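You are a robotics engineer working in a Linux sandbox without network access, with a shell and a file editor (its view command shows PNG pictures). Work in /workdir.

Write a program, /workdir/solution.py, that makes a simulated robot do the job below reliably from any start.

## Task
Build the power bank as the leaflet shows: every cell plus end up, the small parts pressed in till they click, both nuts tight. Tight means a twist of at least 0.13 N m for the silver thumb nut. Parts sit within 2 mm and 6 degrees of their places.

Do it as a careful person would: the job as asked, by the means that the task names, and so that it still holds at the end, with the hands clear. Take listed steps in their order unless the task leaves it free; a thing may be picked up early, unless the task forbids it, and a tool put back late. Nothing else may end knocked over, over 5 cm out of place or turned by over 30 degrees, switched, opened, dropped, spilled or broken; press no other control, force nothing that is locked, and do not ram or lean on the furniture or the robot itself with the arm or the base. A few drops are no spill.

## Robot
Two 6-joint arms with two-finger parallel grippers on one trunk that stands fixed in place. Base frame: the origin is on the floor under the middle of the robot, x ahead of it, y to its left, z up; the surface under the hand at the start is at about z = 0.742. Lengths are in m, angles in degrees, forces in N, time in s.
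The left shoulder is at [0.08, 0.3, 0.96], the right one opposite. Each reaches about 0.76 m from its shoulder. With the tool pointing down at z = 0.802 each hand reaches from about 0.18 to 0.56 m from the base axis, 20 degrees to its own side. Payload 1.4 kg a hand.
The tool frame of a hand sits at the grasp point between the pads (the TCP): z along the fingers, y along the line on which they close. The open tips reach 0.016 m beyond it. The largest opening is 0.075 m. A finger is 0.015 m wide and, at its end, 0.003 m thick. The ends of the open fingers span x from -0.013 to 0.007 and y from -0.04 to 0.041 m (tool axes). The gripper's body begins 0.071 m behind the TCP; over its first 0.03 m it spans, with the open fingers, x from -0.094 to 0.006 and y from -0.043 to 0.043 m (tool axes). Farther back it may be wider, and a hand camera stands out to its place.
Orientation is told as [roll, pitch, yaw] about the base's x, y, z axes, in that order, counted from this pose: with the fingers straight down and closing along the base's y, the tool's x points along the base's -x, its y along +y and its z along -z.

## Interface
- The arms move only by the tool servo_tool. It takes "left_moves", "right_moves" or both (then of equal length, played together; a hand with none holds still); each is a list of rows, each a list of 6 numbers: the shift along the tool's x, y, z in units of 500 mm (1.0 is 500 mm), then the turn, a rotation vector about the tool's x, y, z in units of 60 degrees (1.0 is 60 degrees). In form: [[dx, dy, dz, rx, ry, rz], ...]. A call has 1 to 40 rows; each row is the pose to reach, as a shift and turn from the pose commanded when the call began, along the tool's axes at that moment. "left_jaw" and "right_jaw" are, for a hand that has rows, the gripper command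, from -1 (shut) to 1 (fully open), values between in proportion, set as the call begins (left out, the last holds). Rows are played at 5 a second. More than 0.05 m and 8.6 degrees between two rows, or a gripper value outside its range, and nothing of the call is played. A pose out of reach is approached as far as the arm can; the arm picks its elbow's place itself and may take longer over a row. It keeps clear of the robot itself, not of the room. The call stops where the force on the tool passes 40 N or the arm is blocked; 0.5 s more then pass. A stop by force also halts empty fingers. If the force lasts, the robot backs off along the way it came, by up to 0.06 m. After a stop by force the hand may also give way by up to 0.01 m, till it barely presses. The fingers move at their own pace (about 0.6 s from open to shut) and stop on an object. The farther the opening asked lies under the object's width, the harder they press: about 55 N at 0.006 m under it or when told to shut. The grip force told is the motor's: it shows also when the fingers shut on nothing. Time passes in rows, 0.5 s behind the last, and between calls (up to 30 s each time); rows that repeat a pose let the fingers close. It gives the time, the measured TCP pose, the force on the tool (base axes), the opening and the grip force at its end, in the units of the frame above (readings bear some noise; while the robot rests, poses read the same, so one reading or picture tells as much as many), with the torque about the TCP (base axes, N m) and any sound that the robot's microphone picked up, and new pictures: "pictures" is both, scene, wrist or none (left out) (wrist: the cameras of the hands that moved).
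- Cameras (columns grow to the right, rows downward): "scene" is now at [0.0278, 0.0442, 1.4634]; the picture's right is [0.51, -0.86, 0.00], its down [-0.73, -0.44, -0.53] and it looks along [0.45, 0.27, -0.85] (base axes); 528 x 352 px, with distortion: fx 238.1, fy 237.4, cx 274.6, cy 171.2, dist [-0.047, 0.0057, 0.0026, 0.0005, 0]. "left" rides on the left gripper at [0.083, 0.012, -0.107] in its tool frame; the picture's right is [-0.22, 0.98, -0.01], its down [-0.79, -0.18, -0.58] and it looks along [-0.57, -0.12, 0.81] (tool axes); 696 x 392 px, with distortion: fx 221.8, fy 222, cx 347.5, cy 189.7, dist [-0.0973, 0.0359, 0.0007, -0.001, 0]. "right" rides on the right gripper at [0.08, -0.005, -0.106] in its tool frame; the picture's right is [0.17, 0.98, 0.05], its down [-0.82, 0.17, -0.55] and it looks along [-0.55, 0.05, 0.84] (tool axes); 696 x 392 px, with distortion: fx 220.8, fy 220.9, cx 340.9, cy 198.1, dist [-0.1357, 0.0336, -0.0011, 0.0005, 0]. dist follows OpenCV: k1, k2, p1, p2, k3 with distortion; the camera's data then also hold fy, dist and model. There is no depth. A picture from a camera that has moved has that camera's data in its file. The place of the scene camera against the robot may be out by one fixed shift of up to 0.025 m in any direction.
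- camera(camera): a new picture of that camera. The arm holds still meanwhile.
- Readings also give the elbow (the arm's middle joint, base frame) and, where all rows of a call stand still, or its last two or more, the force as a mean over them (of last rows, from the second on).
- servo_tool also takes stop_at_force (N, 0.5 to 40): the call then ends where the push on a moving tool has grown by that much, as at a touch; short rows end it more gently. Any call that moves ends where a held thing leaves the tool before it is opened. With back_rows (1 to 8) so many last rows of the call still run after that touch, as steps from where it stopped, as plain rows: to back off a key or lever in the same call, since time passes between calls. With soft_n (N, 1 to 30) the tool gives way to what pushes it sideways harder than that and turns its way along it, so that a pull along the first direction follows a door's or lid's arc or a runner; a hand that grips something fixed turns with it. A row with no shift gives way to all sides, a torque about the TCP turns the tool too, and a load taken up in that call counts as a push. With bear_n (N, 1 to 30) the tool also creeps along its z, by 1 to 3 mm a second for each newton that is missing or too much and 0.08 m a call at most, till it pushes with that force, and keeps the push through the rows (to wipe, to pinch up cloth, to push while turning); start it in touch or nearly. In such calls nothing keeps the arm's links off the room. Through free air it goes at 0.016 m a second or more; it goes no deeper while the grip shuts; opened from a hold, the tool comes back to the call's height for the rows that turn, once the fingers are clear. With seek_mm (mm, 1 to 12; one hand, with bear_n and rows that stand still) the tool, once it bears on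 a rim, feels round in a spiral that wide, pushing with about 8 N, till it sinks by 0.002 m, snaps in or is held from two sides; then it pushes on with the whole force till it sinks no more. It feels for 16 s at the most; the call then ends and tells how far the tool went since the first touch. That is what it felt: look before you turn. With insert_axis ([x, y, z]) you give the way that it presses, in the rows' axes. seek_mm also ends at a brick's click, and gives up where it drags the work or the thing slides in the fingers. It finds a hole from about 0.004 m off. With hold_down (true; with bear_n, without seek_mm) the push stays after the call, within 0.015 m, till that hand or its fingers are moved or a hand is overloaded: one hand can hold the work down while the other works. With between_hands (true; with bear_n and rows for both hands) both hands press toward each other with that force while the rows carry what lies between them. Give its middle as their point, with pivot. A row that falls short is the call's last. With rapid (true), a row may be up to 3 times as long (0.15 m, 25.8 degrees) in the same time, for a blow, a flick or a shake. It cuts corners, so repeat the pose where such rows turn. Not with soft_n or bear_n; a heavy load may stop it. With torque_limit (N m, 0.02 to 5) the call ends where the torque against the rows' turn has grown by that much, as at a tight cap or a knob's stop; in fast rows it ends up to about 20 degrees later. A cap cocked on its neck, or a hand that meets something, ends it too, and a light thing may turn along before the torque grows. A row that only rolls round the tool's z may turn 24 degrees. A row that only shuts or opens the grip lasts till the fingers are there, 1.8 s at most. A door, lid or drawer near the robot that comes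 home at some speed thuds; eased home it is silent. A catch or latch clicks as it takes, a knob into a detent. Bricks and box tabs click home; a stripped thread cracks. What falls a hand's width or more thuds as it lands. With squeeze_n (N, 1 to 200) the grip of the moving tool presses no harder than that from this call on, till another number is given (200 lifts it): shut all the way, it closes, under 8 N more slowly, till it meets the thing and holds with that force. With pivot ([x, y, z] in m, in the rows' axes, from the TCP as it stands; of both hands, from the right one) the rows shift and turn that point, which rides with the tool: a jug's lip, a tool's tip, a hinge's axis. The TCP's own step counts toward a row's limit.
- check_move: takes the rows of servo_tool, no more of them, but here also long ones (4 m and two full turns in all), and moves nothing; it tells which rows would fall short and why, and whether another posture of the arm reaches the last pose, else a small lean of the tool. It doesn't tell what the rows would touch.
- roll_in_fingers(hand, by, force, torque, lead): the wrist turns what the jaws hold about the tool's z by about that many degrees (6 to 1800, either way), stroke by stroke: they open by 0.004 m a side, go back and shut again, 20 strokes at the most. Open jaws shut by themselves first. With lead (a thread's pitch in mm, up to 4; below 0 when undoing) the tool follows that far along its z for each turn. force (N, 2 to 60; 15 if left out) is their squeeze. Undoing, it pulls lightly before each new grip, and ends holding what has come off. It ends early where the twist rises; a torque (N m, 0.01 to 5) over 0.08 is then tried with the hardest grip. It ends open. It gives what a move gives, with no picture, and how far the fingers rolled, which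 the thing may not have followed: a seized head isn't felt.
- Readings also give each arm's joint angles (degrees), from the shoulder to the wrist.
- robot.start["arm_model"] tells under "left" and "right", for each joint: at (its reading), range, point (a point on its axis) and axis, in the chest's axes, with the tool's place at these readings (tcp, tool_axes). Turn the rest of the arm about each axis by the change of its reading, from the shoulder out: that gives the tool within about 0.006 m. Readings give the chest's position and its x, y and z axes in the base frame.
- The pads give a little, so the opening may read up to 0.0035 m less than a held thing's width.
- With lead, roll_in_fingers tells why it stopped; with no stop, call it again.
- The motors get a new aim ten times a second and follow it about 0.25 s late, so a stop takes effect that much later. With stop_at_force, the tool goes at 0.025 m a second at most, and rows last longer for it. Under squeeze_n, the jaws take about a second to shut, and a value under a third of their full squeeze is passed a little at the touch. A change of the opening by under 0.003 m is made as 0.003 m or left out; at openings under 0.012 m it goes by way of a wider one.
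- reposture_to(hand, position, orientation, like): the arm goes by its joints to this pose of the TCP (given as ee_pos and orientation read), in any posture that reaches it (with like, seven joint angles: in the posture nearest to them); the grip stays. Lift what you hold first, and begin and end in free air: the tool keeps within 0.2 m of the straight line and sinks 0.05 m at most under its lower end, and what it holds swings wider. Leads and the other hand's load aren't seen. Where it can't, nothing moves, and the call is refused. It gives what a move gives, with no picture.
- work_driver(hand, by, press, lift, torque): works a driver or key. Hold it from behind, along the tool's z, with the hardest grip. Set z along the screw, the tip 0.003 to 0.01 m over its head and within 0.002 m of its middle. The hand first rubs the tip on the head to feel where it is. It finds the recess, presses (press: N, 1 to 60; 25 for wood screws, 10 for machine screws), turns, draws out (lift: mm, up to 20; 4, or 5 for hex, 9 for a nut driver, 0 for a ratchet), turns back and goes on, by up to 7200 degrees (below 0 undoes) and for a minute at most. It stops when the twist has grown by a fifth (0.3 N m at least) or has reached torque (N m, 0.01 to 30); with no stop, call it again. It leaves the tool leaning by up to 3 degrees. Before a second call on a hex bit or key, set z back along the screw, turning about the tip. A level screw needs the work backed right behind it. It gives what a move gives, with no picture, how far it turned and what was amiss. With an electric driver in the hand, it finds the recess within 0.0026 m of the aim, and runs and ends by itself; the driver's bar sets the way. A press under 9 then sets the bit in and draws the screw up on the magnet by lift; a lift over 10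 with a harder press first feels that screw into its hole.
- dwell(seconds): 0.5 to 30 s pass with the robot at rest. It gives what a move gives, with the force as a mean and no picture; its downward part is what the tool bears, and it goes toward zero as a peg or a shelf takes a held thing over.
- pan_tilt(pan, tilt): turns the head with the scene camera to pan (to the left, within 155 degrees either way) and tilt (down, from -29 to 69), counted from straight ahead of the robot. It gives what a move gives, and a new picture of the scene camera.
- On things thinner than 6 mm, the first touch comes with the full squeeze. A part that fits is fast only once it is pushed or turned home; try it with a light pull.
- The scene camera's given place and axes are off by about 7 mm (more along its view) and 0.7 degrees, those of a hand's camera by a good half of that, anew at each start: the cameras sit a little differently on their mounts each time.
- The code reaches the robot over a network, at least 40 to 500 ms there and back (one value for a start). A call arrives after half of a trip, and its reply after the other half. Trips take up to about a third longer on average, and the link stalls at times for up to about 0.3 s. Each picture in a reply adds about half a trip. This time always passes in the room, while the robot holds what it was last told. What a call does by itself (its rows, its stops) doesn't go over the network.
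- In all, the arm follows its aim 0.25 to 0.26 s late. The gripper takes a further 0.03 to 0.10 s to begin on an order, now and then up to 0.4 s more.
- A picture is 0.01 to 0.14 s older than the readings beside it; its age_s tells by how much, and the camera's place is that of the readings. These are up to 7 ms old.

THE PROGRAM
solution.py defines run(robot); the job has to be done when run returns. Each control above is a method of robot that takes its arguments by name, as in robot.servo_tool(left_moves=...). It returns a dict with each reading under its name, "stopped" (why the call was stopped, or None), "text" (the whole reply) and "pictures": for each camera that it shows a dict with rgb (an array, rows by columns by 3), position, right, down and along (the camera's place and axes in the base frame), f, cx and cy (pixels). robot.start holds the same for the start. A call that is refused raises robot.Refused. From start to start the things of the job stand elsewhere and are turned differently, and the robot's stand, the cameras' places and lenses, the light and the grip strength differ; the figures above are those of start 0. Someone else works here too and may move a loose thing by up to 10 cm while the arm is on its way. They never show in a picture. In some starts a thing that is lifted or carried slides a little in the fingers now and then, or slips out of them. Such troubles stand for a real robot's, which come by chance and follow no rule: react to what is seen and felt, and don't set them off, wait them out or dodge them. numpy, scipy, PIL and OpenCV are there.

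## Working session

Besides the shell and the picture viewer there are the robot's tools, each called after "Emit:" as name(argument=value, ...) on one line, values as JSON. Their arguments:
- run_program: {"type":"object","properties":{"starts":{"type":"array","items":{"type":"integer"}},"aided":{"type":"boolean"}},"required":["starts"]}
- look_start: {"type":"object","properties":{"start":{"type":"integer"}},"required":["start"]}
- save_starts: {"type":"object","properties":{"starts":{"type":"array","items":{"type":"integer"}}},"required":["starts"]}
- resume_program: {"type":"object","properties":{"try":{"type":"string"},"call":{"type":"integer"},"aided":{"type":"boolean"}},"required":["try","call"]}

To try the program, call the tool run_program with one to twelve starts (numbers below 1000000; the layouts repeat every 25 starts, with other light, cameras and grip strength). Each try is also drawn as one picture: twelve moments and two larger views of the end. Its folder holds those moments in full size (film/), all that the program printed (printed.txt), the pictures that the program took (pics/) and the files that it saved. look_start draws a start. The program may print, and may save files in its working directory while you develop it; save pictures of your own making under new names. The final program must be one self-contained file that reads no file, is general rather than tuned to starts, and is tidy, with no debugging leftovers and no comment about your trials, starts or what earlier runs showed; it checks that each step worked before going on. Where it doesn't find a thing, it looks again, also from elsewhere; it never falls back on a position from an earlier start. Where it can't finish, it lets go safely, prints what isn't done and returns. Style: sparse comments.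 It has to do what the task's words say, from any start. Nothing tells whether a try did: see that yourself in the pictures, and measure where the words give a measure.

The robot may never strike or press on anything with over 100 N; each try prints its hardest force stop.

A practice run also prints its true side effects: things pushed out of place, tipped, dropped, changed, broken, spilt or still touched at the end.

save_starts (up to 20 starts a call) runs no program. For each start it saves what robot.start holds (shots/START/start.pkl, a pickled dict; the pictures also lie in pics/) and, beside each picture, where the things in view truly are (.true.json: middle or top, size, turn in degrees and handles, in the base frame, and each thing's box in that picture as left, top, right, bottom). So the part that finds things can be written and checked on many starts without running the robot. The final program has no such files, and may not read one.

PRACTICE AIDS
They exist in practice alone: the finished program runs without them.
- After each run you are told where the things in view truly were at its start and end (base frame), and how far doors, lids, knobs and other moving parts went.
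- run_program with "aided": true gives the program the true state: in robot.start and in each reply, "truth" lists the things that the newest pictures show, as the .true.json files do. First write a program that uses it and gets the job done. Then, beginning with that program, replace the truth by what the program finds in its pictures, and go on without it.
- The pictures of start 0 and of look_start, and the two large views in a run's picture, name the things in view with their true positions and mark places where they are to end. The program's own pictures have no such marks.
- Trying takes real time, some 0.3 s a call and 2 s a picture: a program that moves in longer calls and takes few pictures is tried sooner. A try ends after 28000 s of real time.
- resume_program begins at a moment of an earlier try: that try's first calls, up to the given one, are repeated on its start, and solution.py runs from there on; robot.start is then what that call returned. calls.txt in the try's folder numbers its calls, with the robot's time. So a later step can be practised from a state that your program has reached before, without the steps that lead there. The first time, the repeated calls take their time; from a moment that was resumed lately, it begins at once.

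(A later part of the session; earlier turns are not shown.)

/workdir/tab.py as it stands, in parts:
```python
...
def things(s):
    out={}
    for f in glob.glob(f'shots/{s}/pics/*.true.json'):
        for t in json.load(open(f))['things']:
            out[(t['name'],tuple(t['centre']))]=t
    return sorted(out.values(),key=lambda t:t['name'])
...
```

```bash
cd /workdir && ls . dev src runs | head -100 && cat src/00_geom.py
```

```text
.:
dev
mont.py
pics
runs
shots
solution.py
src
start0
tab.py
v

dev:
__pycache__
an1.py
an2.py
an3.py
an4.py
an5.py
an6.py
an7.py
data.py
lib0.py
rec.py
sfm.py
sfm2.py

runs:
002_start1
004_start3
006_start2
007_start2
007_start24
008_start2
009_start2
010_start0
010_start1
010_start10
010_start11
010_start2
010_start3
010_start4
010_start5
010_start6
010_start7
010_start8
010_start9

src:
00_geom.py
"""Builds the power bank with two arms, guided by the hand cameras."""
import itertools

import cv2
import numpy as np
import scipy.sparse as sparse
from scipy import ndimage
from scipy.spatial import cKDTree
from scipy.spatial.transform import Rotation

cv2.setNumThreads(1)

MM = 0.001
DEG = np.pi / 180
UP = np.array([0.0, 0.0, 1.0])
TABLE_GUESS = 0.742


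class Trouble(Exception):
    """A step did not work out."""


# ---------------------------------------------------------------- geometry

def rot(axis, angle):
    angle = np.asarray(angle, float)
    i, j = (axis + 1) % 3, (axis + 2) % 3
    R = np.zeros(angle.shape + (3, 3))
    R[..., axis, axis] = 1
    R[..., i, i] = R[..., j, j] = np.cos(angle)
    R[..., j, i] = np.sin(angle)
    R[..., i, j] = -np.sin(angle)
    return R


def pose(R=np.eye(3), p=(0, 0, 0)):
    R, p = np.asarray(R), np.asarray(p)
    T = np.zeros(np.broadcast_shapes(R.shape[:-2], p.shape[:-1]) + (4, 4))
    T[..., :3, :3], T[..., :3, 3], T[..., 3, 3] = R, p, 1
    return T


def shift(x=0.0, y=0.0, z=0.0):
    return pose(p=(x, y, z))


def spin(axis, angle):
    return pose(rot(axis, angle))


def inv(T):
    R = np.swapaxes(T[..., :3, :3], -1, -2)
    return pose(R, -(R @ T[..., :3, 3:])[..., 0])


def apply(T, points):
    points = np.asarray(points, float)
    if T.ndim == 2:
        return points @ T[:3, :3].T + T[:3, 3]
    return points @ np.swapaxes(T[..., :3, :3], -1, -2) + T[..., None, :3, 3]


def nudge(d):
    return pose(cv2.Rodrigues(np.asarray(d[3:6], float))[0], d[:3])


def offset(A, B):
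    """Shift and rotation vector that lead from pose A to pose B, in A's axes."""
    D = inv(A) @ B
    return np.r_[D[:3, 3], Rotation.from_matrix(D[:3, :3]).as_rotvec()]


def about(point, R):
    return pose(R, point - R @ point)


def skew(v):
    S = np.zeros(v.shape[:-1] + (3, 3))
    S[..., 2, 1], S[..., 0, 2], S[..., 1, 0] = v[..., 0], v[..., 1], v[..., 2]
    return S - np.swapaxes(S, -1, -2)


def norm(v):
    return np.sqrt((np.asarray(v) ** 2).sum(-1))


def unit(v):
    return v / (norm(v)[..., None] + 1e-12)


def wrap(angle, period=2 * np.pi):
    return (angle + period / 2) % period - period / 2


def heading(T):
    return np.arctan2(T[1, 0], T[0, 0])


def tool_axes(yaw, tilt, roll=0.0):
    """Fingers down, leaned by tilt away from the camera towards the direction yaw."""
    return rot(2, yaw) @ rot(0, roll) @ rot(1, np.pi - np.asarray(tilt))


# ---------------------------------------------------------------- arm kinematics

UPPER, FORE, CRANK = 0.264, np.hypot(0.245, 0.06), np.arctan2(0.06, 0.245)
SHOULDER, WRIST = 0.02, 0.074
HAND = np.array([0.044, 0.0, 0.1663])


def chain(base, q):
    """Tool pose, and a point and the axis of every joint."""
    Z = rot(2, q[0])
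    slopes = q[1], q[1] + q[2] - CRANK, q[1] + q[2] + q[3]
    points = [base, base + SHOULDER * Z[:, 0]]
    for length, slope in zip((UPPER, FORE, WRIST), slopes):
        points.append(points[-1] + length * (np.sin(slope) * Z[:, 0] + np.cos(slope) * UP))
    W = Z @ rot(1, slopes[2]) @ rot(0, q[4])
    R = W @ rot(2, q[5])
    axes = [UP, Z[:, 1], Z[:, 1], Z[:, 1], W[:, 0], W[:, 2]]
    return pose(R, points[-1] + R @ HAND), np.array(points + points[-1:]), np.array(axes)


def forward(base, q):
    return chain(base, q)[0]


def jacobian(base, q, point=None):
    T, points, axes = chain(base, q)
    return np.c_[np.cross(axes, (T[:3, 3] if point is None else point) - points), axes].T


def inverse(base, T):
    """Joint angles for tool poses, and the angle left to the nearest limit."""
    R = T[..., :3, :3]
    W = T[..., :3, 3] - R @ HAND - base
    q1 = np.arctan2(W[..., 1], W[..., 0])
    M = rot(2, -q1) @ R
    q5 = -np.arcsin(np.clip(M[..., 1, 2], -1, 1))
    q6 = np.arctan2(M[..., 1, 0], M[..., 1, 1])
    slope = np.arctan2(M[..., 0, 2], M[..., 2, 2]) % (2 * np.pi)
    r = np.hypot(W[..., 0], W[..., 1]) - SHOULDER - WRIST * np.sin(slope)
    z = W[..., 2] - WRIST * np.cos(slope)
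    c = (r * r + z * z - UPPER ** 2 - FORE ** 2) / (2 * UPPER * FORE)
    bend = np.arccos(np.clip(c, -1, 1))
    q2 = np.arctan2(r, z) - np.arctan2(FORE * np.sin(bend), UPPER + FORE * np.cos(bend))
    q4 = slope - q2 - bend - CRANK
    room = np.min([118 * DEG - abs(q6), 88 * DEG - abs(q5), 88 * DEG - abs(q4), 118 * DEG - q2,
                   100 * DEG - abs(q1), 140 * DEG - bend, (bend - 10 * DEG) / 2 - np.maximum(c - 1, 0)], axis=0)
    return np.stack([q1, q2, bend + CRANK, q4, q5, q6], -1), room


def gravity_torque(base, q):
    T, P, axes = chain(base, q)
    centres = np.array([(P[1] + P[2]) / 2, (P[2] + P[3]) / 2, P[4], P[4] + 0.03 * axes[5],
                        apply(T, [-0.035, 0, -0.09])])
    weights = -9.81 * np.array([1.47, 0.98, 0.47, 0.4, 0.7]) * (np.arange(1, 6) >= np.arange(6)[:, None])
    levers = weights @ centres - weights.sum(1)[:, None] * P
    return (np.cross(levers, UP) * axes).sum(1)
```

```bash
cd /workdir && cat solution.py && cat dev/rec.py dev/data.py && cat mont.py tab.py
```

```text
import sys; sys.path.insert(0,'/workdir/dev')
exec(open('/workdir/src/00_geom.py').read())
from rec import Rec
import lib0,sfm
SURVEY=[(55,.30,5,0,75),(45,.46,30,-20,50),(22,.50,25,-60,25),(10,.42,-10,-95,75),(20,.33,0,0,50),(0,.36,10,50,25),(-8,.46,15,85,75),(-20,.45,25,35,50),(0,.52,40,10,75),(8,.40,25,-10,25)]
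def run(robot):
    robot=Rec(robot)
    class B(lib0.Bot):
        def __init__(s): s.r=robot;s.last=robot.start;s.cmd={h:lib0.readT(h,s.last) for h in lib0.BASE};s.n=0
        def note(s,*a): pass
    b=B();d=DEG*np.array([0.4,1.0,-0.9,0.65,0.6,0.55])
    park={h:pose(tool_axes(s*55*DEG,10*DEG),[0.2,s*0.5,1.0]) for h,s in(('left',1),('right',-1))}
    for h in park: b.go(h,park[h])
    p=b.call('camera',camera='scene')['pictures']['scene'];c=p['rgb'].astype(float)+4;c/=np.median(c[100:250,150:380].reshape(-1,3),0)
    def where(m):
        v,u=np.nonzero(m);n=sfm.undist(p,np.c_[u,v]);T=sfm.camT(p);r=np.c_[n,np.ones(len(n))]@T[:3,:3].T;P=T[:3,3]+r*(0.75-T[2,3])/r[:,2:]
        return np.median(P,0)
    mat=where((c[...,2]>1.6*c[...,0])&(c[...,2]>0.5));a=np.arctan2(mat[1],mat[0])*0.6
    centre=mat+0.2*np.array([-np.sin(a),np.cos(a),0]);print(mat,centre)
    for h,s in(('left',1),('right',-1)):
        base=lib0.BASE[h];bear=np.arctan2(*(centre-base)[1::-1])
        for out,r,tilt,yaw,gap in SURVEY:
            a=s*min(s*bear+out*DEG,40*DEG);T=pose(tool_axes(a+s*yaw*DEG,tilt*DEG),[base[0]+r*np.cos(a),base[1]+r*np.sin(a),0.925])
            while inverse(base,T)[1]<5*DEG: T[:2,3]-=0.01*np.array([np.cos(a),np.sin(a)]);print('in',out)
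            q=inverse(base,T)[0]
            b.go(h,T,hold=0,**{h+'_jaw':gap/37.5-1});b.play(h,[forward(base,q+k*d) for k in np.linspace(2,0,10)*(-1)**np.arange(10)],pictures='wrist')
        b.go(h,park[h])
import json,os
class Rec:
    """logs every call of the robot"""
    def __init__(s,robot):
        s._r=robot;s.start=robot.start;s.Refused=robot.Refused;s._f=open('log.jsonl','w');s.n=0;s.truth=robot.start.get('truth');s.tag=''
        s._note('start',{},robot.start)
    def _note(s,name,kw,r):
        d={k:v for k,v in r.items() if k not in('pictures','arm_model')};d.update(call=name,n=s.n,kw=kw,pics=list(r.get('pictures') or []),tag=s.tag)
        if r.get('truth'): s.truth=r['truth']
        s._f.write(json.dumps(d,default=lambda a:a.tolist())+'\n');s._f.flush()
    def __getattr__(s,name):
        f=getattr(s._r,name)
        def g(**kw):
            r=f(**kw);s.n+=1;s._note(name,kw,r);return r
        return g
import json,glob,cv2,numpy as np
def load(run,pics=True):
    L=[json.loads(l) for l in open(f'{run}/log.jsonl')]
    files={c:sorted(glob.glob(f'{run}/pics/*_{c}.png'),key=lambda f:int(f.split('/')[-1].split('_')[0])) for c in('left','right','scene')}
    k={c:0 for c in files}
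    prev={}
    for d in L:
        for a in prev:
            if a.startswith(('left_','right_')): d.setdefault(a,prev[a])
        prev=d
        d['pictures']={}
        for c in d['pics']:
            f=files[c][k[c]];k[c]+=1
            p=json.load(open(f[:-4]+'.json'));p={a:(np.array(b) if isinstance(b,list) else b) for a,b in p.items()};p['file']=f
            if pics: p['rgb']=cv2.imread(f)[...,::-1].copy()
            d['pictures'][c]=p
    return L
def gn(f,x,it=5,c=2.0,eps=1e-6):
    x=np.array(x,float)
    for k in range(it):
        r=f(x);J=np.array([(f(x+eps*e)-r)/eps for e in np.eye(len(x))]).T
        w=1/np.sqrt(1+(r/c)**2) if k>1 and c else np.ones(len(r))
        x=x-np.linalg.lstsq(J*w[:,None],r*w,rcond=None)[0]
    return x
def scatter(panels,out,cols=6,w=300,h=220):
    M=np.full((h*((len(panels)+cols-1)//cols),w*cols,3),255,np.uint8)
    for k,(name,x,y) in enumerate(panels):
        im=M[k//cols*h:(k//cols+1)*h,k%cols*w:(k%cols+1)*w];x=np.array(x);y=np.array(y);lo,hi=np.percentile(y,[2,98]);lo,hi=lo-(hi-lo)*.2,hi+(hi-lo)*.2
        for i,(a,b) in enumerate(zip(x,y)): cv2.circle(im,(int(8+(a-x.min())/(np.ptp(x)+1e-9)*(w-16)),int(h-8-(b-lo)/(hi-lo+1e-9)*(h-30))),2,(200,0,0),-1)
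        cv2.putText(im,f'{name} x[{x.min():.2f},{x.max():.2f}] y[{lo:.2f},{hi:.2f}]',(2,12),0,0.4,(0,0,0));cv2.rectangle(im,(0,0),(w,h),(0,0,0))
    cv2.imwrite(out,M)
import sys,cv2,numpy as np
# usage: mont.py out scale cols [-r] files...
out=sys.argv[1];sc=float(sys.argv[2]);cols=int(sys.argv[3]);fs=sys.argv[4:]
rot=False;crop=None
while fs[0].startswith('-'):
    if fs[0]=='-r': rot=True
    elif fs[0].startswith('-c'): crop=[int(x) for x in fs[0][2:].split(',')]
    fs=fs[1:]
ims=[]
for f in fs:
    im=cv2.imread(f)
    if crop: im=im[crop[1]:crop[3],crop[0]:crop[2]]
    if rot: im=np.ascontiguousarray(im[::-1,::-1])
    im=cv2.resize(im,None,fx=sc,fy=sc,interpolation=cv2.INTER_CUBIC if sc>1 else cv2.INTER_AREA)
    cv2.putText(im,f.split('/')[-1][:-4],(3,14),0,0.5,(0,255,255),1)
    ims.append(im)
H=max(i.shape[0] for i in ims);W=max(i.shape[1] for i in ims)
rows=(len(ims)+cols-1)//cols
M=np.zeros((H*rows,W*cols,3),np.uint8)
for k,i in enumerate(ims): M[k//cols*H:k//cols*H+i.shape[0],k%cols*W:k%cols*W+i.shape[1]]=i
cv2.imwrite(out,M)
import json,glob,sys
def things(s):
    out={}
    for f in glob.glob(f'shots/{s}/pics/*.true.json'):
        for t in json.load(open(f))['things']:
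            out[(t['name'],tuple(t['centre']))]=t
    return sorted(out.values(),key=lambda t:t['name'])
if __name__=='__main__':
    from collections import defaultdict
    D=defaultdict(list)
    for s in range(25):
        for t in things(s): D[t['name']].append((s,t))
    for n,l in D.items():
        print('==',n,len(l), set(k for s,t in l for k in t))
        if 'cell' in n:
            print(' lying',[(s,t['centre'],t['tilt']) for s,t in l if t['tilt']>0]); print(set(tuple(t['size']) for s,t in l)); continue
        print('; '.join(f"{s}:{t['centre'][0]*1000:.0f},{t['centre'][1]*1000:.0f} y{t['yaw']:.0f}"+(f" T{t['tilt']}" if t['tilt'] else '') for s,t in l))
        print(sorted(set(tuple(int(round(x*1000)) for x in t['size']) for s,t in l)))
```

```bash
cd /workdir && ls runs/010_start0/pics | head -50 && python mont.py v/a.png 0.72 3 -r $(ls runs/010_start0/pics/*_left.png | sed -n '2,11p' | head -9)
```

```text
000_left.json
000_left.png
000_right.json
000_right.png
000_scene.json
000_scene.png
004_scene.json
004_scene.png
006_left.json
006_left.png
009_left.json
009_left.png
012_left.json
012_left.png
015_left.json
015_left.png
018_left.json
018_left.png
021_left.json
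021_left.png
023_left.json
023_left.png
026_left.json
026_left.png
029_left.json
029_left.png
032_left.json
032_left.png
036_right.json
036_right.png
039_right.json
039_right.png
042_right.json
042_right.png
045_right.json
045_right.png
048_right.json
048_right.png
051_right.json
051_right.png
054_right.json
054_right.png
057_right.json
057_right.png
059_right.json
059_right.png
062_right.json
062_right.png
```

View /workdir/v/a.png

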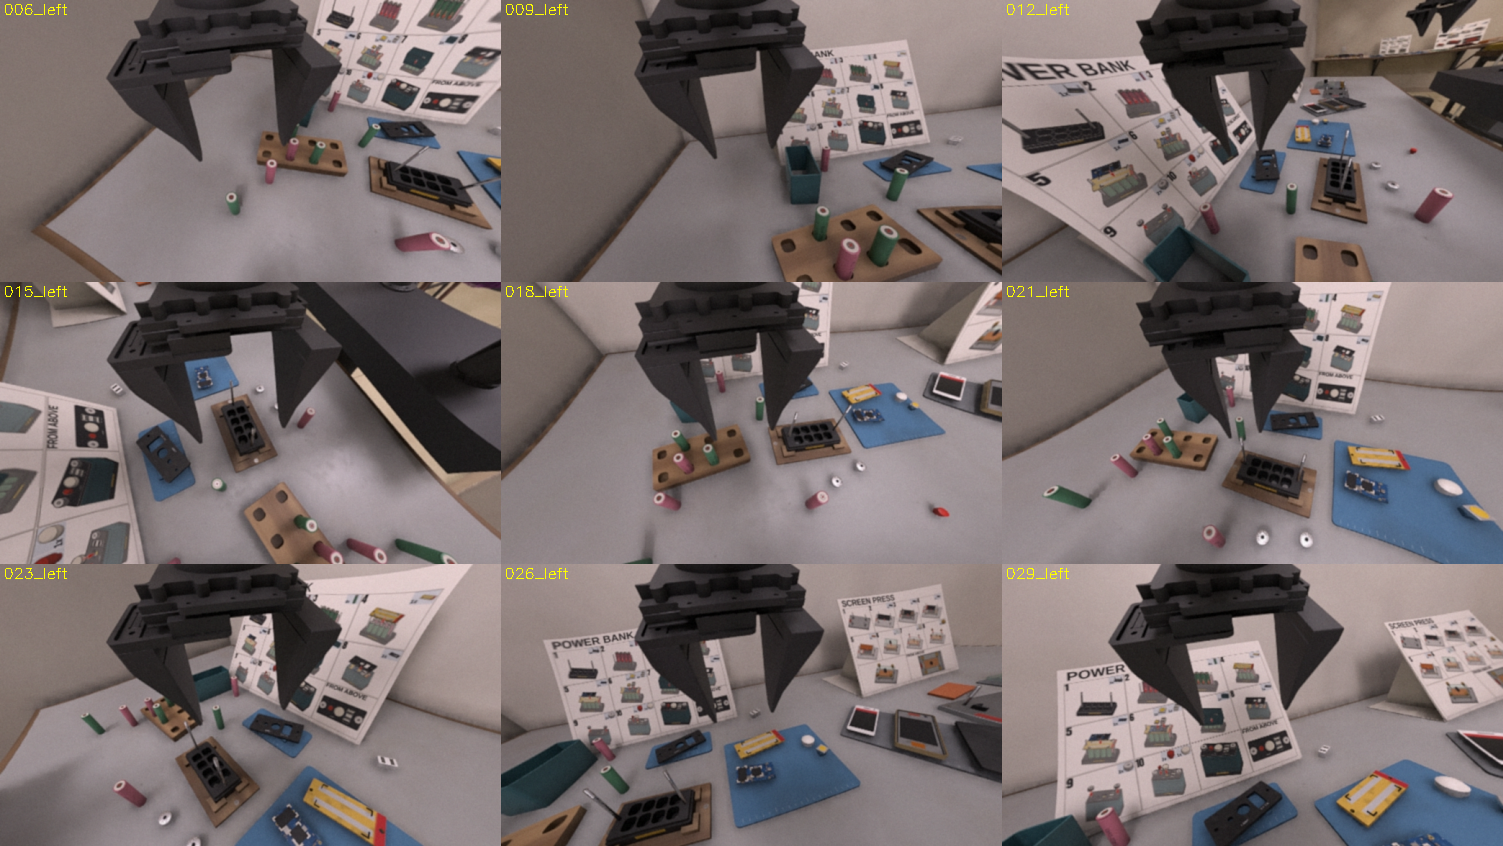

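```bash
cd /workdir && ls runs/006_start2/pics/*.png | xargs -n1 basename | tr '\n' ' '; cat dev/sfm.py; cat dev/sfm2.py
```

```text
000_left.png 000_right.png 000_scene.png 003_right.png 005_right.png 006_right.png 008_right.png 009_right.png 011_right.png 012_right.png 014_right.png 015_right.png 017_right.png 018_right.png 020_right.png 021_right.png 022_scene.png 023_left.png 025_left.png 026_left.png 027_left.png 029_left.png import sys;sys.path.insert(0,'/workdir/dev')
from lib0 import *;from data import *
import scipy.sparse as sp, itertools
np.set_printoptions(precision=2,suppress=True,linewidth=200)
def Kof(p): return np.array([[p['f'],0,p['cx']],[0,p['fy'],p['cy']],[0,0,1]])
def camT(p):
    R=np.array([p['right'],p['down'],p['along']]).T;return pose(Rot.from_matrix(R).as_matrix(),p['position'])
def undist(p,uv): return cv2.undistortPointsIter(np.asarray(uv,float).reshape(-1,1,2),Kof(p),p['dist'],None,None,(3,50,1e-9)).reshape(-1,2)
def proj(p,C):
    x,y=C[...,0]/C[...,2],C[...,1]/C[...,2];k1,k2,p1,p2,k3=p['dist'];r=x*x+y*y;g=1+r*(k1+r*(k2+r*k3))
    return np.stack([p['f']*(x*g+2*p1*x*y+p2*(r+2*x*x))+p['cx'],p['fy']*(y*g+p1*(r+2*y*y)+2*p2*x*y)+p['cy']],-1)
def skew(v): 
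    S=np.zeros(v.shape[:-1]+(3,3));S[...,0,1]=-v[...,2];S[...,0,2]=v[...,1];S[...,1,0]=v[...,2];S[...,1,2]=-v[...,0];S[...,2,0]=-v[...,1];S[...,2,1]=v[...,0];return S
def ba(T,X,ci,pi,n,T0,iters=15,c=1.0,f=215):
    for it in range(iters):
        R=T[ci,:3,:3];C=np.einsum('nji,nj->ni',R,X[pi]-T[ci,:3,3]);C[:,2]=np.maximum(C[:,2],0.02)
        r=(C[:,:2]/C[:,2:]-n)*f;Jp=np.zeros((len(C),2,3));Jp[:,0,0]=Jp[:,1,1]=f/C[:,2];Jp[:,:,2]=-f*C[:,:2]/C[:,2:]**2
        e=np.linalg.norm(r,axis=1);w=1/np.sqrt(1+(e/c)**2)/0.3
        Jc=np.concatenate([-Jp,Jp@skew(C)],2)*w[:,None,None];Jx=Jp@R.transpose(0,2,1)*w[:,None,None];rw=(r*w[:,None]).ravel()
        N=len(C);rows=np.arange(2*N).reshape(N,2,1)
        A=sp.csr_matrix((Jc.ravel(),(np.broadcast_to(rows,Jc.shape).ravel(),np.broadcast_to(ci[:,None,None]*6+np.arange(6),Jc.shape).ravel())),shape=(2*N,6*len(T)))
        B=sp.csr_matrix((Jx.ravel(),(np.broadcast_to(rows,Jx.shape).ravel(),np.broadcast_to(pi[:,None,None]*3+np.arange(3),Jx.shape).ravel())),shape=(2*N,3*len(X)))
        V=np.zeros((len(X),3,3));np.add.at(V,pi,Jx.transpose(0,2,1)@Jx);Vi=sp.bsr_matrix((np.linalg.inv(V+np.eye(3)*1e3),np.arange(len(X)),np.arange(len(X)+1)))
        d0=np.array([np.r_[t[:3,:3].T@(t[:3,3]-t0[:3,3]),Rot.from_matrix(t0[:3,:3].T@t[:3,:3]).as_rotvec()] for t,t0 in zip(T,T0)]).ravel();W0=np.tile([1/0.01**2]*3+[1/0.07**2]*3,len(T))
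        W=A.T@B;S=(A.T@A-W@Vi@W.T).toarray()+np.diag(W0);g=A.T@rw+W0*d0-W@(Vi@(B.T@rw))
        dc=-np.linalg.solve(S,g);X=X-(Vi@(B.T@rw+W.T@dc)).reshape(-1,3)
        T=np.array([t@pose(Rot.from_rotvec(d[3:]).as_matrix(),d[:3]) for t,d in zip(T,dc.reshape(-1,6))])
    return T,X,e
def main(run):
    L=load(run);z0=min(t['foot_top_z'][0] for t in L[0]['truth'])
    V=[(h,d,d['pictures'][h]) for d in L for h in d['pictures']]
    mask={}
    for h in('left','right'):
        S=np.array([cv2.cvtColor(p['rgb'],cv2.COLOR_RGB2GRAY) for a,d,p in V if a==h][:38]);m=(np.percentile(S,70,axis=0)<85).astype(np.uint8)
        mask[h]=255-255*cv2.dilate(m,np.ones((13,13)))
    mask['scene']=np.full((352,528),255,np.uint8)
    T0=np.array([camT(p) for h,d,p in V]);T=T0.copy()
    sift=cv2.SIFT_create(contrastThreshold=0.02,enable_precise_upscale=True)
    res=0.0011;gx,gy=np.meshgrid(np.arange(0.25,0.95,res),np.arange(-0.65,0.5,res),indexing='ij');G=np.stack([gx,gy,gx*0+z0+0.008],-1).astype(np.float32)
    for rnd in range(2):
        F=[]
        for (h,d,p),t in zip(V,T):
            C=(G-t[:3,3].astype(np.float32))@t[:3,:3].astype(np.float32);bad=(C[...,2]<0.03)|(np.hypot(C[...,0],C[...,1])>2.2*C[...,2]);C[bad]=[9,9,1];uv=proj(p,C).astype(np.float32);uv[bad]=-9
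            g=cv2.remap(cv2.cvtColor(p['rgb'],cv2.COLOR_RGB2GRAY),uv[...,0],uv[...,1],cv2.INTER_CUBIC);m=cv2.erode(cv2.remap(mask[h],uv[...,0],uv[...,1],cv2.INTER_NEAREST),np.ones((11,11)))
            if h!='scene': m[np.linalg.norm(G-t[:3,3],axis=2)>2.0*(t[2,3]-z0)]=0
            k,de=sift.detectAndCompute(g,m)
            if len(k)<3: F.append(None);continue
            ok=np.array([a.size<9 for a in k]);xy=np.array([a.pt for a in k])[ok];P=np.c_[0.25+xy[:,1]*res,-0.65+xy[:,0]*res,np.full(len(xy),z0+0.008)];C=(P-t[:3,3])@t[:3,:3]
            F.append((P,de[ok]/512,C[:,:2]/C[:,2:],np.array([a.angle for a in k])[ok]))
        obs=[];X=[]
        for i,j in itertools.combinations(range(len(V)),2):
            if F[i] is None or F[j] is None or (j-i>3 and (i*7+j*13)%5): continue
            a,b=F[i],F[j];Dm=2-2*a[1]@b[1].T
            Dm[(np.linalg.norm(a[0][:,None]-b[0],axis=2)>(0.07 if rnd==0 else 0.015))|(abs((a[3][:,None]-b[3]+180)%360-180)>25)]=2
            if min(Dm.shape)<3: continue
            m=Dm.argmin(1);s=np.sort(Dm,1);ok=(Dm.argmin(0)[m]==np.arange(len(m)))&(s[:,0]<0.5*s[:,1])&(s[:,0]<0.12)
            if ok.sum()<15: continue
            ia=np.nonzero(ok)[0];ib=m[ia];H,inl=cv2.findHomography(a[0][ia,:2]*1000,b[0][ib,:2]*1000,cv2.RANSAC,8)
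            if H is None: continue
            for u,v in zip(ia[inl.ravel()>0],ib[inl.ravel()>0]):
                obs+=[(i,len(X),*a[2][u]),(j,len(X),*b[2][v])];X.append((a[0][u]+b[0][v])/2)
        obs=np.array(obs);X=np.array(X);ci=obs[:,0].astype(int);pi=obs[:,1].astype(int)
        for c in(10,2,0.3): T,X,e=ba(T,X,ci,pi,obs[:,2:],T0,6,c)
        print(len(X),np.median(e),np.bincount(ci).min())
    pickle.dump(([(h,d['n'],readq(h,d) if h!='scene' else 0,readT(h,d) if h!='scene' else 0,np.array(d['cmd'][h]) if h!='scene' else 0,t0,t,n,p['file']) for (h,d,p),t0,t,n in zip(V,T0,T,np.bincount(ci,minlength=len(V)))],X,z0),open(run+'/sfm.pkl','wb'))
if __name__=='__main__': main(sys.argv[1])
from sfm import *
HP=5
GR=np.stack(np.meshgrid(np.arange(-HP,HP+1),np.arange(-HP,HP+1)),-1).reshape(-1,2).astype(float)
WT=np.exp(-(GR**2).sum(1)/(2*3.2**2));WT/=WT.sum()
def samp(g,uv):
    sh=uv.shape[:-1];u=uv.reshape(-1,sh[-1],2).astype(np.float32)
    return np.concatenate([cv2.remap(g,a[...,0],a[...,1],cv2.INTER_CUBIC,borderMode=cv2.BORDER_REPLICATE) for a in np.array_split(u,len(u)//30000+1)]).reshape(sh)
def nrm(a):
    a=a-(a*WT).sum(-1,keepdims=True);s=np.sqrt((a*a*WT).sum(-1,keepdims=True))+1e-6;return a/s,s
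class W:
    def __init__(s,p,T,m): s.p=p;s.T=T;s.g=cv2.GaussianBlur(cv2.cvtColor(p['rgb'],cv2.COLOR_RGB2GRAY).astype(np.float32),(0,0),0.6);s.m=m
    def pr(s,X):
        C=(X-s.T[:3,3])@s.T[:3,:3];bad=(C[...,2]<0.02)|(np.hypot(C[...,0],C[...,1])>2.2*C[...,2]);C[bad]=[0,0,1];uv=proj(s.p,C);uv[bad]=-99;return uv
    def ok(s,uv):
        H,Wd=s.m.shape;i=np.clip(np.round(uv).astype(int),0,[Wd-1,H-1]);return (uv[...,0]>7)&(uv[...,1]>7)&(uv[...,0]<Wd-8)&(uv[...,1]<H-8)&(s.m[i[...,1],i[...,0]]>0)
    def ray(s,uv): n=undist(s.p,uv);return np.c_[n,np.ones(len(n))]@s.T[:3,:3].T
    def jac(s,X,B): return np.stack([(s.pr(X+B[...,k,:]*5e-4)-s.pr(X-B[...,k,:]*5e-4)) for k in(0,1)],-1)
def align(v,uv,tm):
    uv=uv.copy();tm,_=nrm(tm)
    for it in range(8):
        P=uv[:,None]+GR;a,s=nrm(samp(v.g,P));J=np.stack([(samp(v.g,P+d)-samp(v.g,P-d))/s for d in(np.array([.5,0]),np.array([0,.5]))],-1)
        J-=(J*WT[:,None]).sum(1,keepdims=True);J-=a[...,None]*(J*(a*WT)[...,None]).sum(1,keepdims=True)
        H=np.einsum('nki,nkj,k->nij',J,J,WT)+1e-4*np.eye(2);uv+=np.clip(np.linalg.solve(H,np.einsum('nki,nk,k->ni',J,tm-a,WT)[...,None])[...,0],-1,1)
    return uv,(a*tm*WT).sum(1)
def main(run):
    L=load(run);S,_,z0=pickle.load(open(run+'/sfm.pkl','rb'))
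    P=[(h,d['pictures'][h]) for d in L for h in d['pictures']];mask={'scene':np.full((352,528),255,np.uint8)}
    for h in('left','right'):
        A=np.array([cv2.cvtColor(p['rgb'],cv2.COLOR_RGB2GRAY) for a,p in P if a==h][:38]);mask[h]=255-255*cv2.dilate((np.percentile(A,70,axis=0)<85).astype(np.uint8),np.ones((15,15)))
    V=[W(p,s[6],mask[h]) for (h,p),s in zip(P,S)];T0=np.array([s[5] for s in S])
    X=np.zeros((0,3));B=np.zeros((0,2,3));ref=np.zeros(0,int);uv0=np.zeros((0,2))
    flat=np.array([[1.,0,0],[0,1,0]]);lean=flat@(Rz(D(-8))@Ry(-D(50))).T
    for i in list(range(4,40,3))+list(range(65,100,3)):
        v=V[i];m=v.m.copy()
        for u in v.pr(X): cv2.circle(m,(int(u[0]),int(u[1])),5,0,-1)
        u=cv2.goodFeaturesToTrack(v.g,150,0.01,7,mask=m,blockSize=5)[:,0];u=u[v.ok(u)];r=v.ray(u);k=r[:,2]<-0.2;u,r=u[k],r[k]
        for Bk,zs in((flat,np.arange(-0.02,0.04,0.002)),(lean,np.arange(0.0,0.2,0.003))):
            Xs=v.T[:3,3]+r[:,None]*((z0+zs-v.T[2,3])/r[:,2:])[...,None];Ai=np.linalg.inv(v.jac(Xs,Bk)+1e-6*np.eye(2));tm,_=nrm(samp(v.g,u[:,None]+GR));sc=0
            for j in range(max(4,i-5),i+6):
                if j==i: continue
                w=V[j];uu=w.pr(Xs);a,_=nrm(samp(w.g,uu[:,:,None]+GR@(w.jac(Xs,Bk)@Ai).transpose(0,1,3,2)));sc=sc+np.maximum((a*tm[:,None]*WT).sum(-1)-0.6,0)*w.ok(uu)
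            x=Xs[np.arange(len(u)),sc.argmax(1)];k=(sc.max(1)>0.7)&((x[:,0]>0.71)==(Bk is lean))&(np.linalg.norm(x-v.T[:3,3],axis=1)<0.6)
            X=np.r_[X,x[k]];B=np.r_[B,np.tile(Bk,(k.sum(),1,1))];ref=np.r_[ref,[i]*k.sum()].astype(int);uv0=np.r_[uv0,u[k]]
    for rnd in range(3):
        obs=[]
        Ar=np.zeros((len(X),2,2))
        for i in set(ref): Ar[ref==i]=V[i].jac(X[ref==i],B[ref==i])
        for j,w in enumerate(V):
            uu=w.pr(X);A=Ar@np.linalg.inv(w.jac(X,B)+1e-6*np.eye(2));sv=np.linalg.svd(A,compute_uv=False);k=np.nonzero(w.ok(uu)&(sv[:,0]<(2.0 if P[j][0]!='scene' else 3))&(sv[:,1]>0.5))[0]
            if not len(k): continue
            tm=np.zeros((len(k),len(GR)))
            for i in set(ref[k]): a=ref[k]==i;tm[a]=samp(V[i].g,uv0[k[a]][:,None]+GR@A[k[a]].transpose(0,2,1))
            u,c=align(w,uu[k],tm);g=(c>0.93)&(np.linalg.norm(u-uu[k],axis=1)<3)
            if g.any(): obs.append(np.c_[np.full(g.sum(),j),k[g],undist(w.p,u[g]),u[g]])
        obs=np.concatenate(obs);obs=obs[np.bincount(obs[:,1].astype(int))[obs[:,1].astype(int)]>4];ci,pi=obs[:,0].astype(int),obs[:,1].astype(int)
        T=np.array([v.T for v in V])
        for c in(1,0.3): T,X,e=ba(T,X,ci,pi,obs[:,2:4],T0,4,c)
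        for v,t in zip(V,T): v.T=t
        print(len(X),len(obs),np.percentile(e,[50,90]),np.percentile(np.bincount(ci),[0,10,50]))
    cnt=np.bincount(ci,minlength=len(V))
    pickle.dump(([s[:6]+(v.T,c*2,s[8]) for s,v,c in zip(S,V,cnt)],X,z0,obs,B),open(run+'/sfm2.pkl','wb'))
if __name__=='__main__': main(sys.argv[1])
```

```bash
cd /workdir && cat dev/lib0.py; python -c "
from tab import things
for t in things(2): print(t)
" | cut -c1-220
```

```text
import numpy as np, cv2, json, pickle
from scipy.spatial.transform import Rotation as Rot
R0=np.diag([-1.,1,-1])
D=np.radians
def Rx(a): c,s=np.cos(a),np.sin(a); return np.array([[1,0,0],[0,c,-s],[0,s,c]])
def Ry(a): c,s=np.cos(a),np.sin(a); return np.array([[c,0,s],[0,1,0],[-s,0,c]])
def Rz(a): c,s=np.cos(a),np.sin(a); return np.array([[c,-s,0],[s,c,0],[0,0,1]])
def pose(R=np.eye(3),p=(0,0,0)):
    T=np.eye(4);T[:3,:3]=R;T[:3,3]=p;return T
def inv(T): return pose(T[:3,:3].T,-T[:3,:3].T@T[:3,3])
def rpy2R(o): return Rot.from_euler('xyz',o,degrees=True).as_matrix()@R0
BASE={'left':np.array([0.06,0.3,0.96]),'right':np.array([0.06,-0.3,0.96])}
L1,L2,A2,L4,L5,OFF=0.264,np.hypot(0.245,0.06),np.arctan2(0.06,0.245),0.074,0.1663,0.044
# own sign convention: yaw about +z, pitches about +y, q5 about x, q6 about tool z
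def fk(h,q):
    a2=q[1];a3=a2+q[2]-A2;a4=q[1]+q[2]+q[3]
    r=0.02+L1*np.sin(a2)+L2*np.sin(a3)+L4*np.sin(a4);z=L1*np.cos(a2)+L2*np.cos(a3)+L4*np.cos(a4)
    R=Rz(q[0])@Ry(a4)@Rx(q[4])@Rz(q[5])
    return pose(R,BASE[h]+[r*np.cos(q[0]),r*np.sin(q[0]),z]+R@[OFF,0,L5])
def ik(h,T):
    R=T[:3,:3];W=T[:3,3]-R@[OFF,0,L5]-BASE[h]
    q1=np.arctan2(W[1],W[0]);M=Rz(-q1)@R
    q5=-np.arcsin(M[1,2]);q6=np.arctan2(M[1,0],M[1,1]);a4=np.arctan2(M[0,2],M[2,2])%(2*np.pi)
    r=np.hypot(W[0],W[1])-0.02-L4*np.sin(a4);z=W[2]-L4*np.cos(a4)
    c=(r*r+z*z-L1*L1-L2*L2)/(2*L1*L2)
    if abs(c)>0.985: return None
    e=np.arccos(c);a2=np.arctan2(r,z)-np.arctan2(L2*np.sin(e),L1+L2*c)
    q=np.array([q1,a2,e+A2,a4-a2-e-A2,q5,q6])
    if abs(q[3])>D(86) or abs(q5)>D(85) or abs(q6)>D(116) or q[2]>D(172): return None
    return q
def readq(h,r):
    a=r[h+'_joint angles'];s=1 if h=='right' else -1
    return D([s*a[0],a[1],a[3],a[4],s*(a[5]-90),s*a[6]])
def readT(h,r): return pose(rpy2R(r[h+'_orientation']),r[h+'_ee_pos'])
def tool(yaw,tilt,roll=0): return Rz(D(yaw))@Ry(-D(tilt))@R0@Rz(D(roll))
class Bot:
    def __init__(s,robot):
        s.r=robot;s.last=robot.start;s.cmd={h:readT(h,s.last) for h in BASE};s.n=0;s.log=open('log.jsonl','w');s.npic=0
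        s.note('start',{},s.last)
    def note(s,name,kw,r):
        d={k:v for k,v in r.items() if k not in('pictures','arm_model')};d['call']=name;d['n']=s.n
        d['kw']={k:v for k,v in kw.items() if 'moves' not in k};d['cmd']={h:T.tolist() for h,T in s.cmd.items()}
        d['pics']=list(r.get('pictures') or [])
        s.log.write(json.dumps(d)+'\n');s.log.flush()
    def call(s,name,**kw):
        r=getattr(s.r,name)(**kw);s.n+=1
        if 'left_ee_pos' in r: s.last=r
        s.note(name,kw,r);return r
    def T(s,h): return readT(h,s.last)
    def q(s,h): return readq(h,s.last)
    def rows(s,h,Ts):
        out=[]
        for T in Ts:
            d=inv(s.cmd[h])@T;out.append([float(x) for x in list(d[:3,3]/0.5)+list(Rot.from_matrix(d[:3,:3]).as_rotvec(degrees=True)/60)])
        return out
    def play(s,h,Ts,**kw):
        while Ts:
            part,Ts=Ts[:40],Ts[40:];rows=s.rows(h,part);s.cmd[h]=part[-1]
            r=s.call('servo_tool',**{h+'_moves':rows},**(kw if not Ts else {}))
            if r['stopped']: print('STOP',s.n,r['stopped']);s.cmd[h]=s.T(h);break
        return r
    def line(s,A,B,step=0.03,ang=7):
        rv=Rot.from_matrix(A[:3,:3].T@B[:3,:3]).as_rotvec();d=B[:3,3]-A[:3,3]
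        n=int(max(np.linalg.norm(d)/step,np.linalg.norm(rv)/D(ang)))+1
        return [pose(A[:3,:3]@Rot.from_rotvec(rv*k/n).as_matrix(),A[:3,3]+d*k/n) for k in range(1,n+1)]
    def jline(s,h,A,B):
        qa,qb=ik(h,A),ik(h,B)
        if qa is None or qb is None: return s.line(A,B)
        for n in range(1,200):
            Ts=[fk(h,qa+(qb-qa)*k/n) for k in range(n+1)]
            if all(np.linalg.norm(a[:3,3]-b[:3,3])<0.035 and Rot.from_matrix(a[:3,:3].T@b[:3,:3]).magnitude()<D(7) for a,b in zip(Ts,Ts[1:])): return Ts[1:]
    def go(s,h,T,hold=1,**kw): return s.play(h,s.jline(h,s.cmd[h],T)+[T]*hold,**kw)
    def hop(s,h,T,z=0.9,**kw):
        def up(T):
            q=ik(h,T)
            if q is None: return T
            while min(fk(h,q)[2,3],(fk(h,q)@[0.1,0,-0.1,1])[2]-0.01)<z: q[1]-=0.02;q[3]=min(q[3]+0.01,D(85))
            return fk(h,q)
        a,b=up(s.cmd[h]),up(T)
        return s.play(h,s.jline(h,s.cmd[h],a)+s.jline(h,a,b)+s.jline(h,b,T)+[T],**kw)
{'name': 'black top plate', 'centre': [0.648, 0.093, 0.746], 'size': [0.121, 0.056, 0.006], 'yaw': 121.0, 'tilt': 0, 'foot_top_z': [0.743, 0.749], 'box': [300, 222, 323, 252]}
{'name': 'blue charge board', 'centre': [0.494, -0.126, 0.746], 'size': [0.073, 0.038, 0.006], 'yaw': -107.0, 'tilt': 0, 'foot_top_z': [0.743, 0.749], 'box': [144, 188, 187, 208]}
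{'name': 'green round cell', 'centre': [0.481, 0.198, 0.77], 'size': [0.019, 0.019, 0.068], 'yaw': -76.0, 'tilt': 0, 'foot_top_z': [0.736, 0.804], 'box': [316, 166, 332, 196]}
{'name': 'green round cell', 'centre': [0.507, 0.243, 0.77], 'size': [0.019, 0.019, 0.068], 'yaw': -180.0, 'tilt': 0, 'foot_top_z': [0.736, 0.804], 'box': [349, 176, 362, 206]}
{'name': 'green round cell', 'centre': [0.493, 0.307, 0.765], 'size': [0.019, 0.019, 0.068], 'yaw': 133.0, 'tilt': 0, 'foot_top_z': [0.731, 0.799], 'box': [385, 162, 402, 193]}
{'name': 'green round cell', 'centre': [0.553, 0.217, 0.77], 'size': [0.019, 0.019, 0.068], 'yaw': 55.0, 'tilt': 0, 'foot_top_z': [0.736, 0.804], 'box': [338, 199, 349, 228]}
{'name': 'pink round cell', 'centre': [0.579, 0.262, 0.77], 'size': [0.019, 0.019, 0.068], 'yaw': -67.0, 'tilt': 0, 'foot_top_z': [0.736, 0.804], 'box': [364, 208, 377, 236]}
{'name': 'pink round cell', 'centre': [0.526, 0.172, 0.77], 'size': [0.019, 0.019, 0.068], 'yaw': 69.0, 'tilt': 0, 'foot_top_z': [0.736, 0.804], 'box': [307, 190, 322, 220]}
{'name': 'pink round cell', 'centre': [0.396, 0.24, 0.765], 'size': [0.019, 0.019, 0.068], 'yaw': -170.0, 'tilt': 0, 'foot_top_z': [0.731, 0.799], 'box': [333, 108, 349, 138]}
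{'name': 'pink round cell', 'centre': [0.605, 0.307, 0.77], 'size': [0.019, 0.019, 0.068], 'yaw': -25.0, 'tilt': 0, 'foot_top_z': [0.736, 0.804], 'box': [388, 216, 403, 243]}
{'name': 'silver thumb nut', 'centre': [0.555, 0.13, 0.738], 'size': [0.021, 0.021, 0.014], 'yaw': -19.0, 'tilt': 0, 'foot_top_z': [0.731, 0.745], 'box': [299, 202, 306, 213]}
{'name': 'silver thumb nut', 'centre': [0.466, -0.203, 0.742], 'size': [0.021, 0.021, 0.014], 'yaw': 91.0, 'tilt': 0, 'foot_top_z': [0.735, 0.749], 'box': [116, 185, 132, 197]}
{'name': 'square lamp chip', 'centre': [0.486, -0.254, 0.746], 'size': [0.019, 0.019, 0.006], 'yaw': 101.0, 'tilt': 0, 'foot_top_z': [0.743, 0.749], 'box': [102, 197, 119, 207]}
{'name': 'teal case sleeve', 'centre': [0.671, 0.271, 0.768], 'size': [0.121, 0.056, 0.073], 'yaw': 60.0, 'tilt': 0, 'foot_top_z': [0.731, 0.804], 'box': [347, 221, 412, 277]}
{'name': 'white port block', 'centre': [0.506, -0.289, 0.742], 'size': [0.017, 0.031, 0.016], 'yaw': -125.0, 'tilt': 11, 'foot_top_z': [0.731, 0.752], 'box': [96, 202, 116, 218]}
{'name': 'yellow contact plate', 'centre': [0.569, -0.159, 0.746], 'size': [0.111, 0.046, 0.006], 'yaw': 90.0, 'tilt': 0, 'foot_top_z': [0.743, 0.749], 'box': [148, 216, 203, 239]}
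```

```bash
cd /workdir && P=runs/006_start2/pics; python mont.py v/a.png 1.0 2 -r $P/003_right.png $P/005_right.png $P/008_right.png $P/011_right.png $P/014_right.png $P/017_right.png
```

```text
(no output)
```

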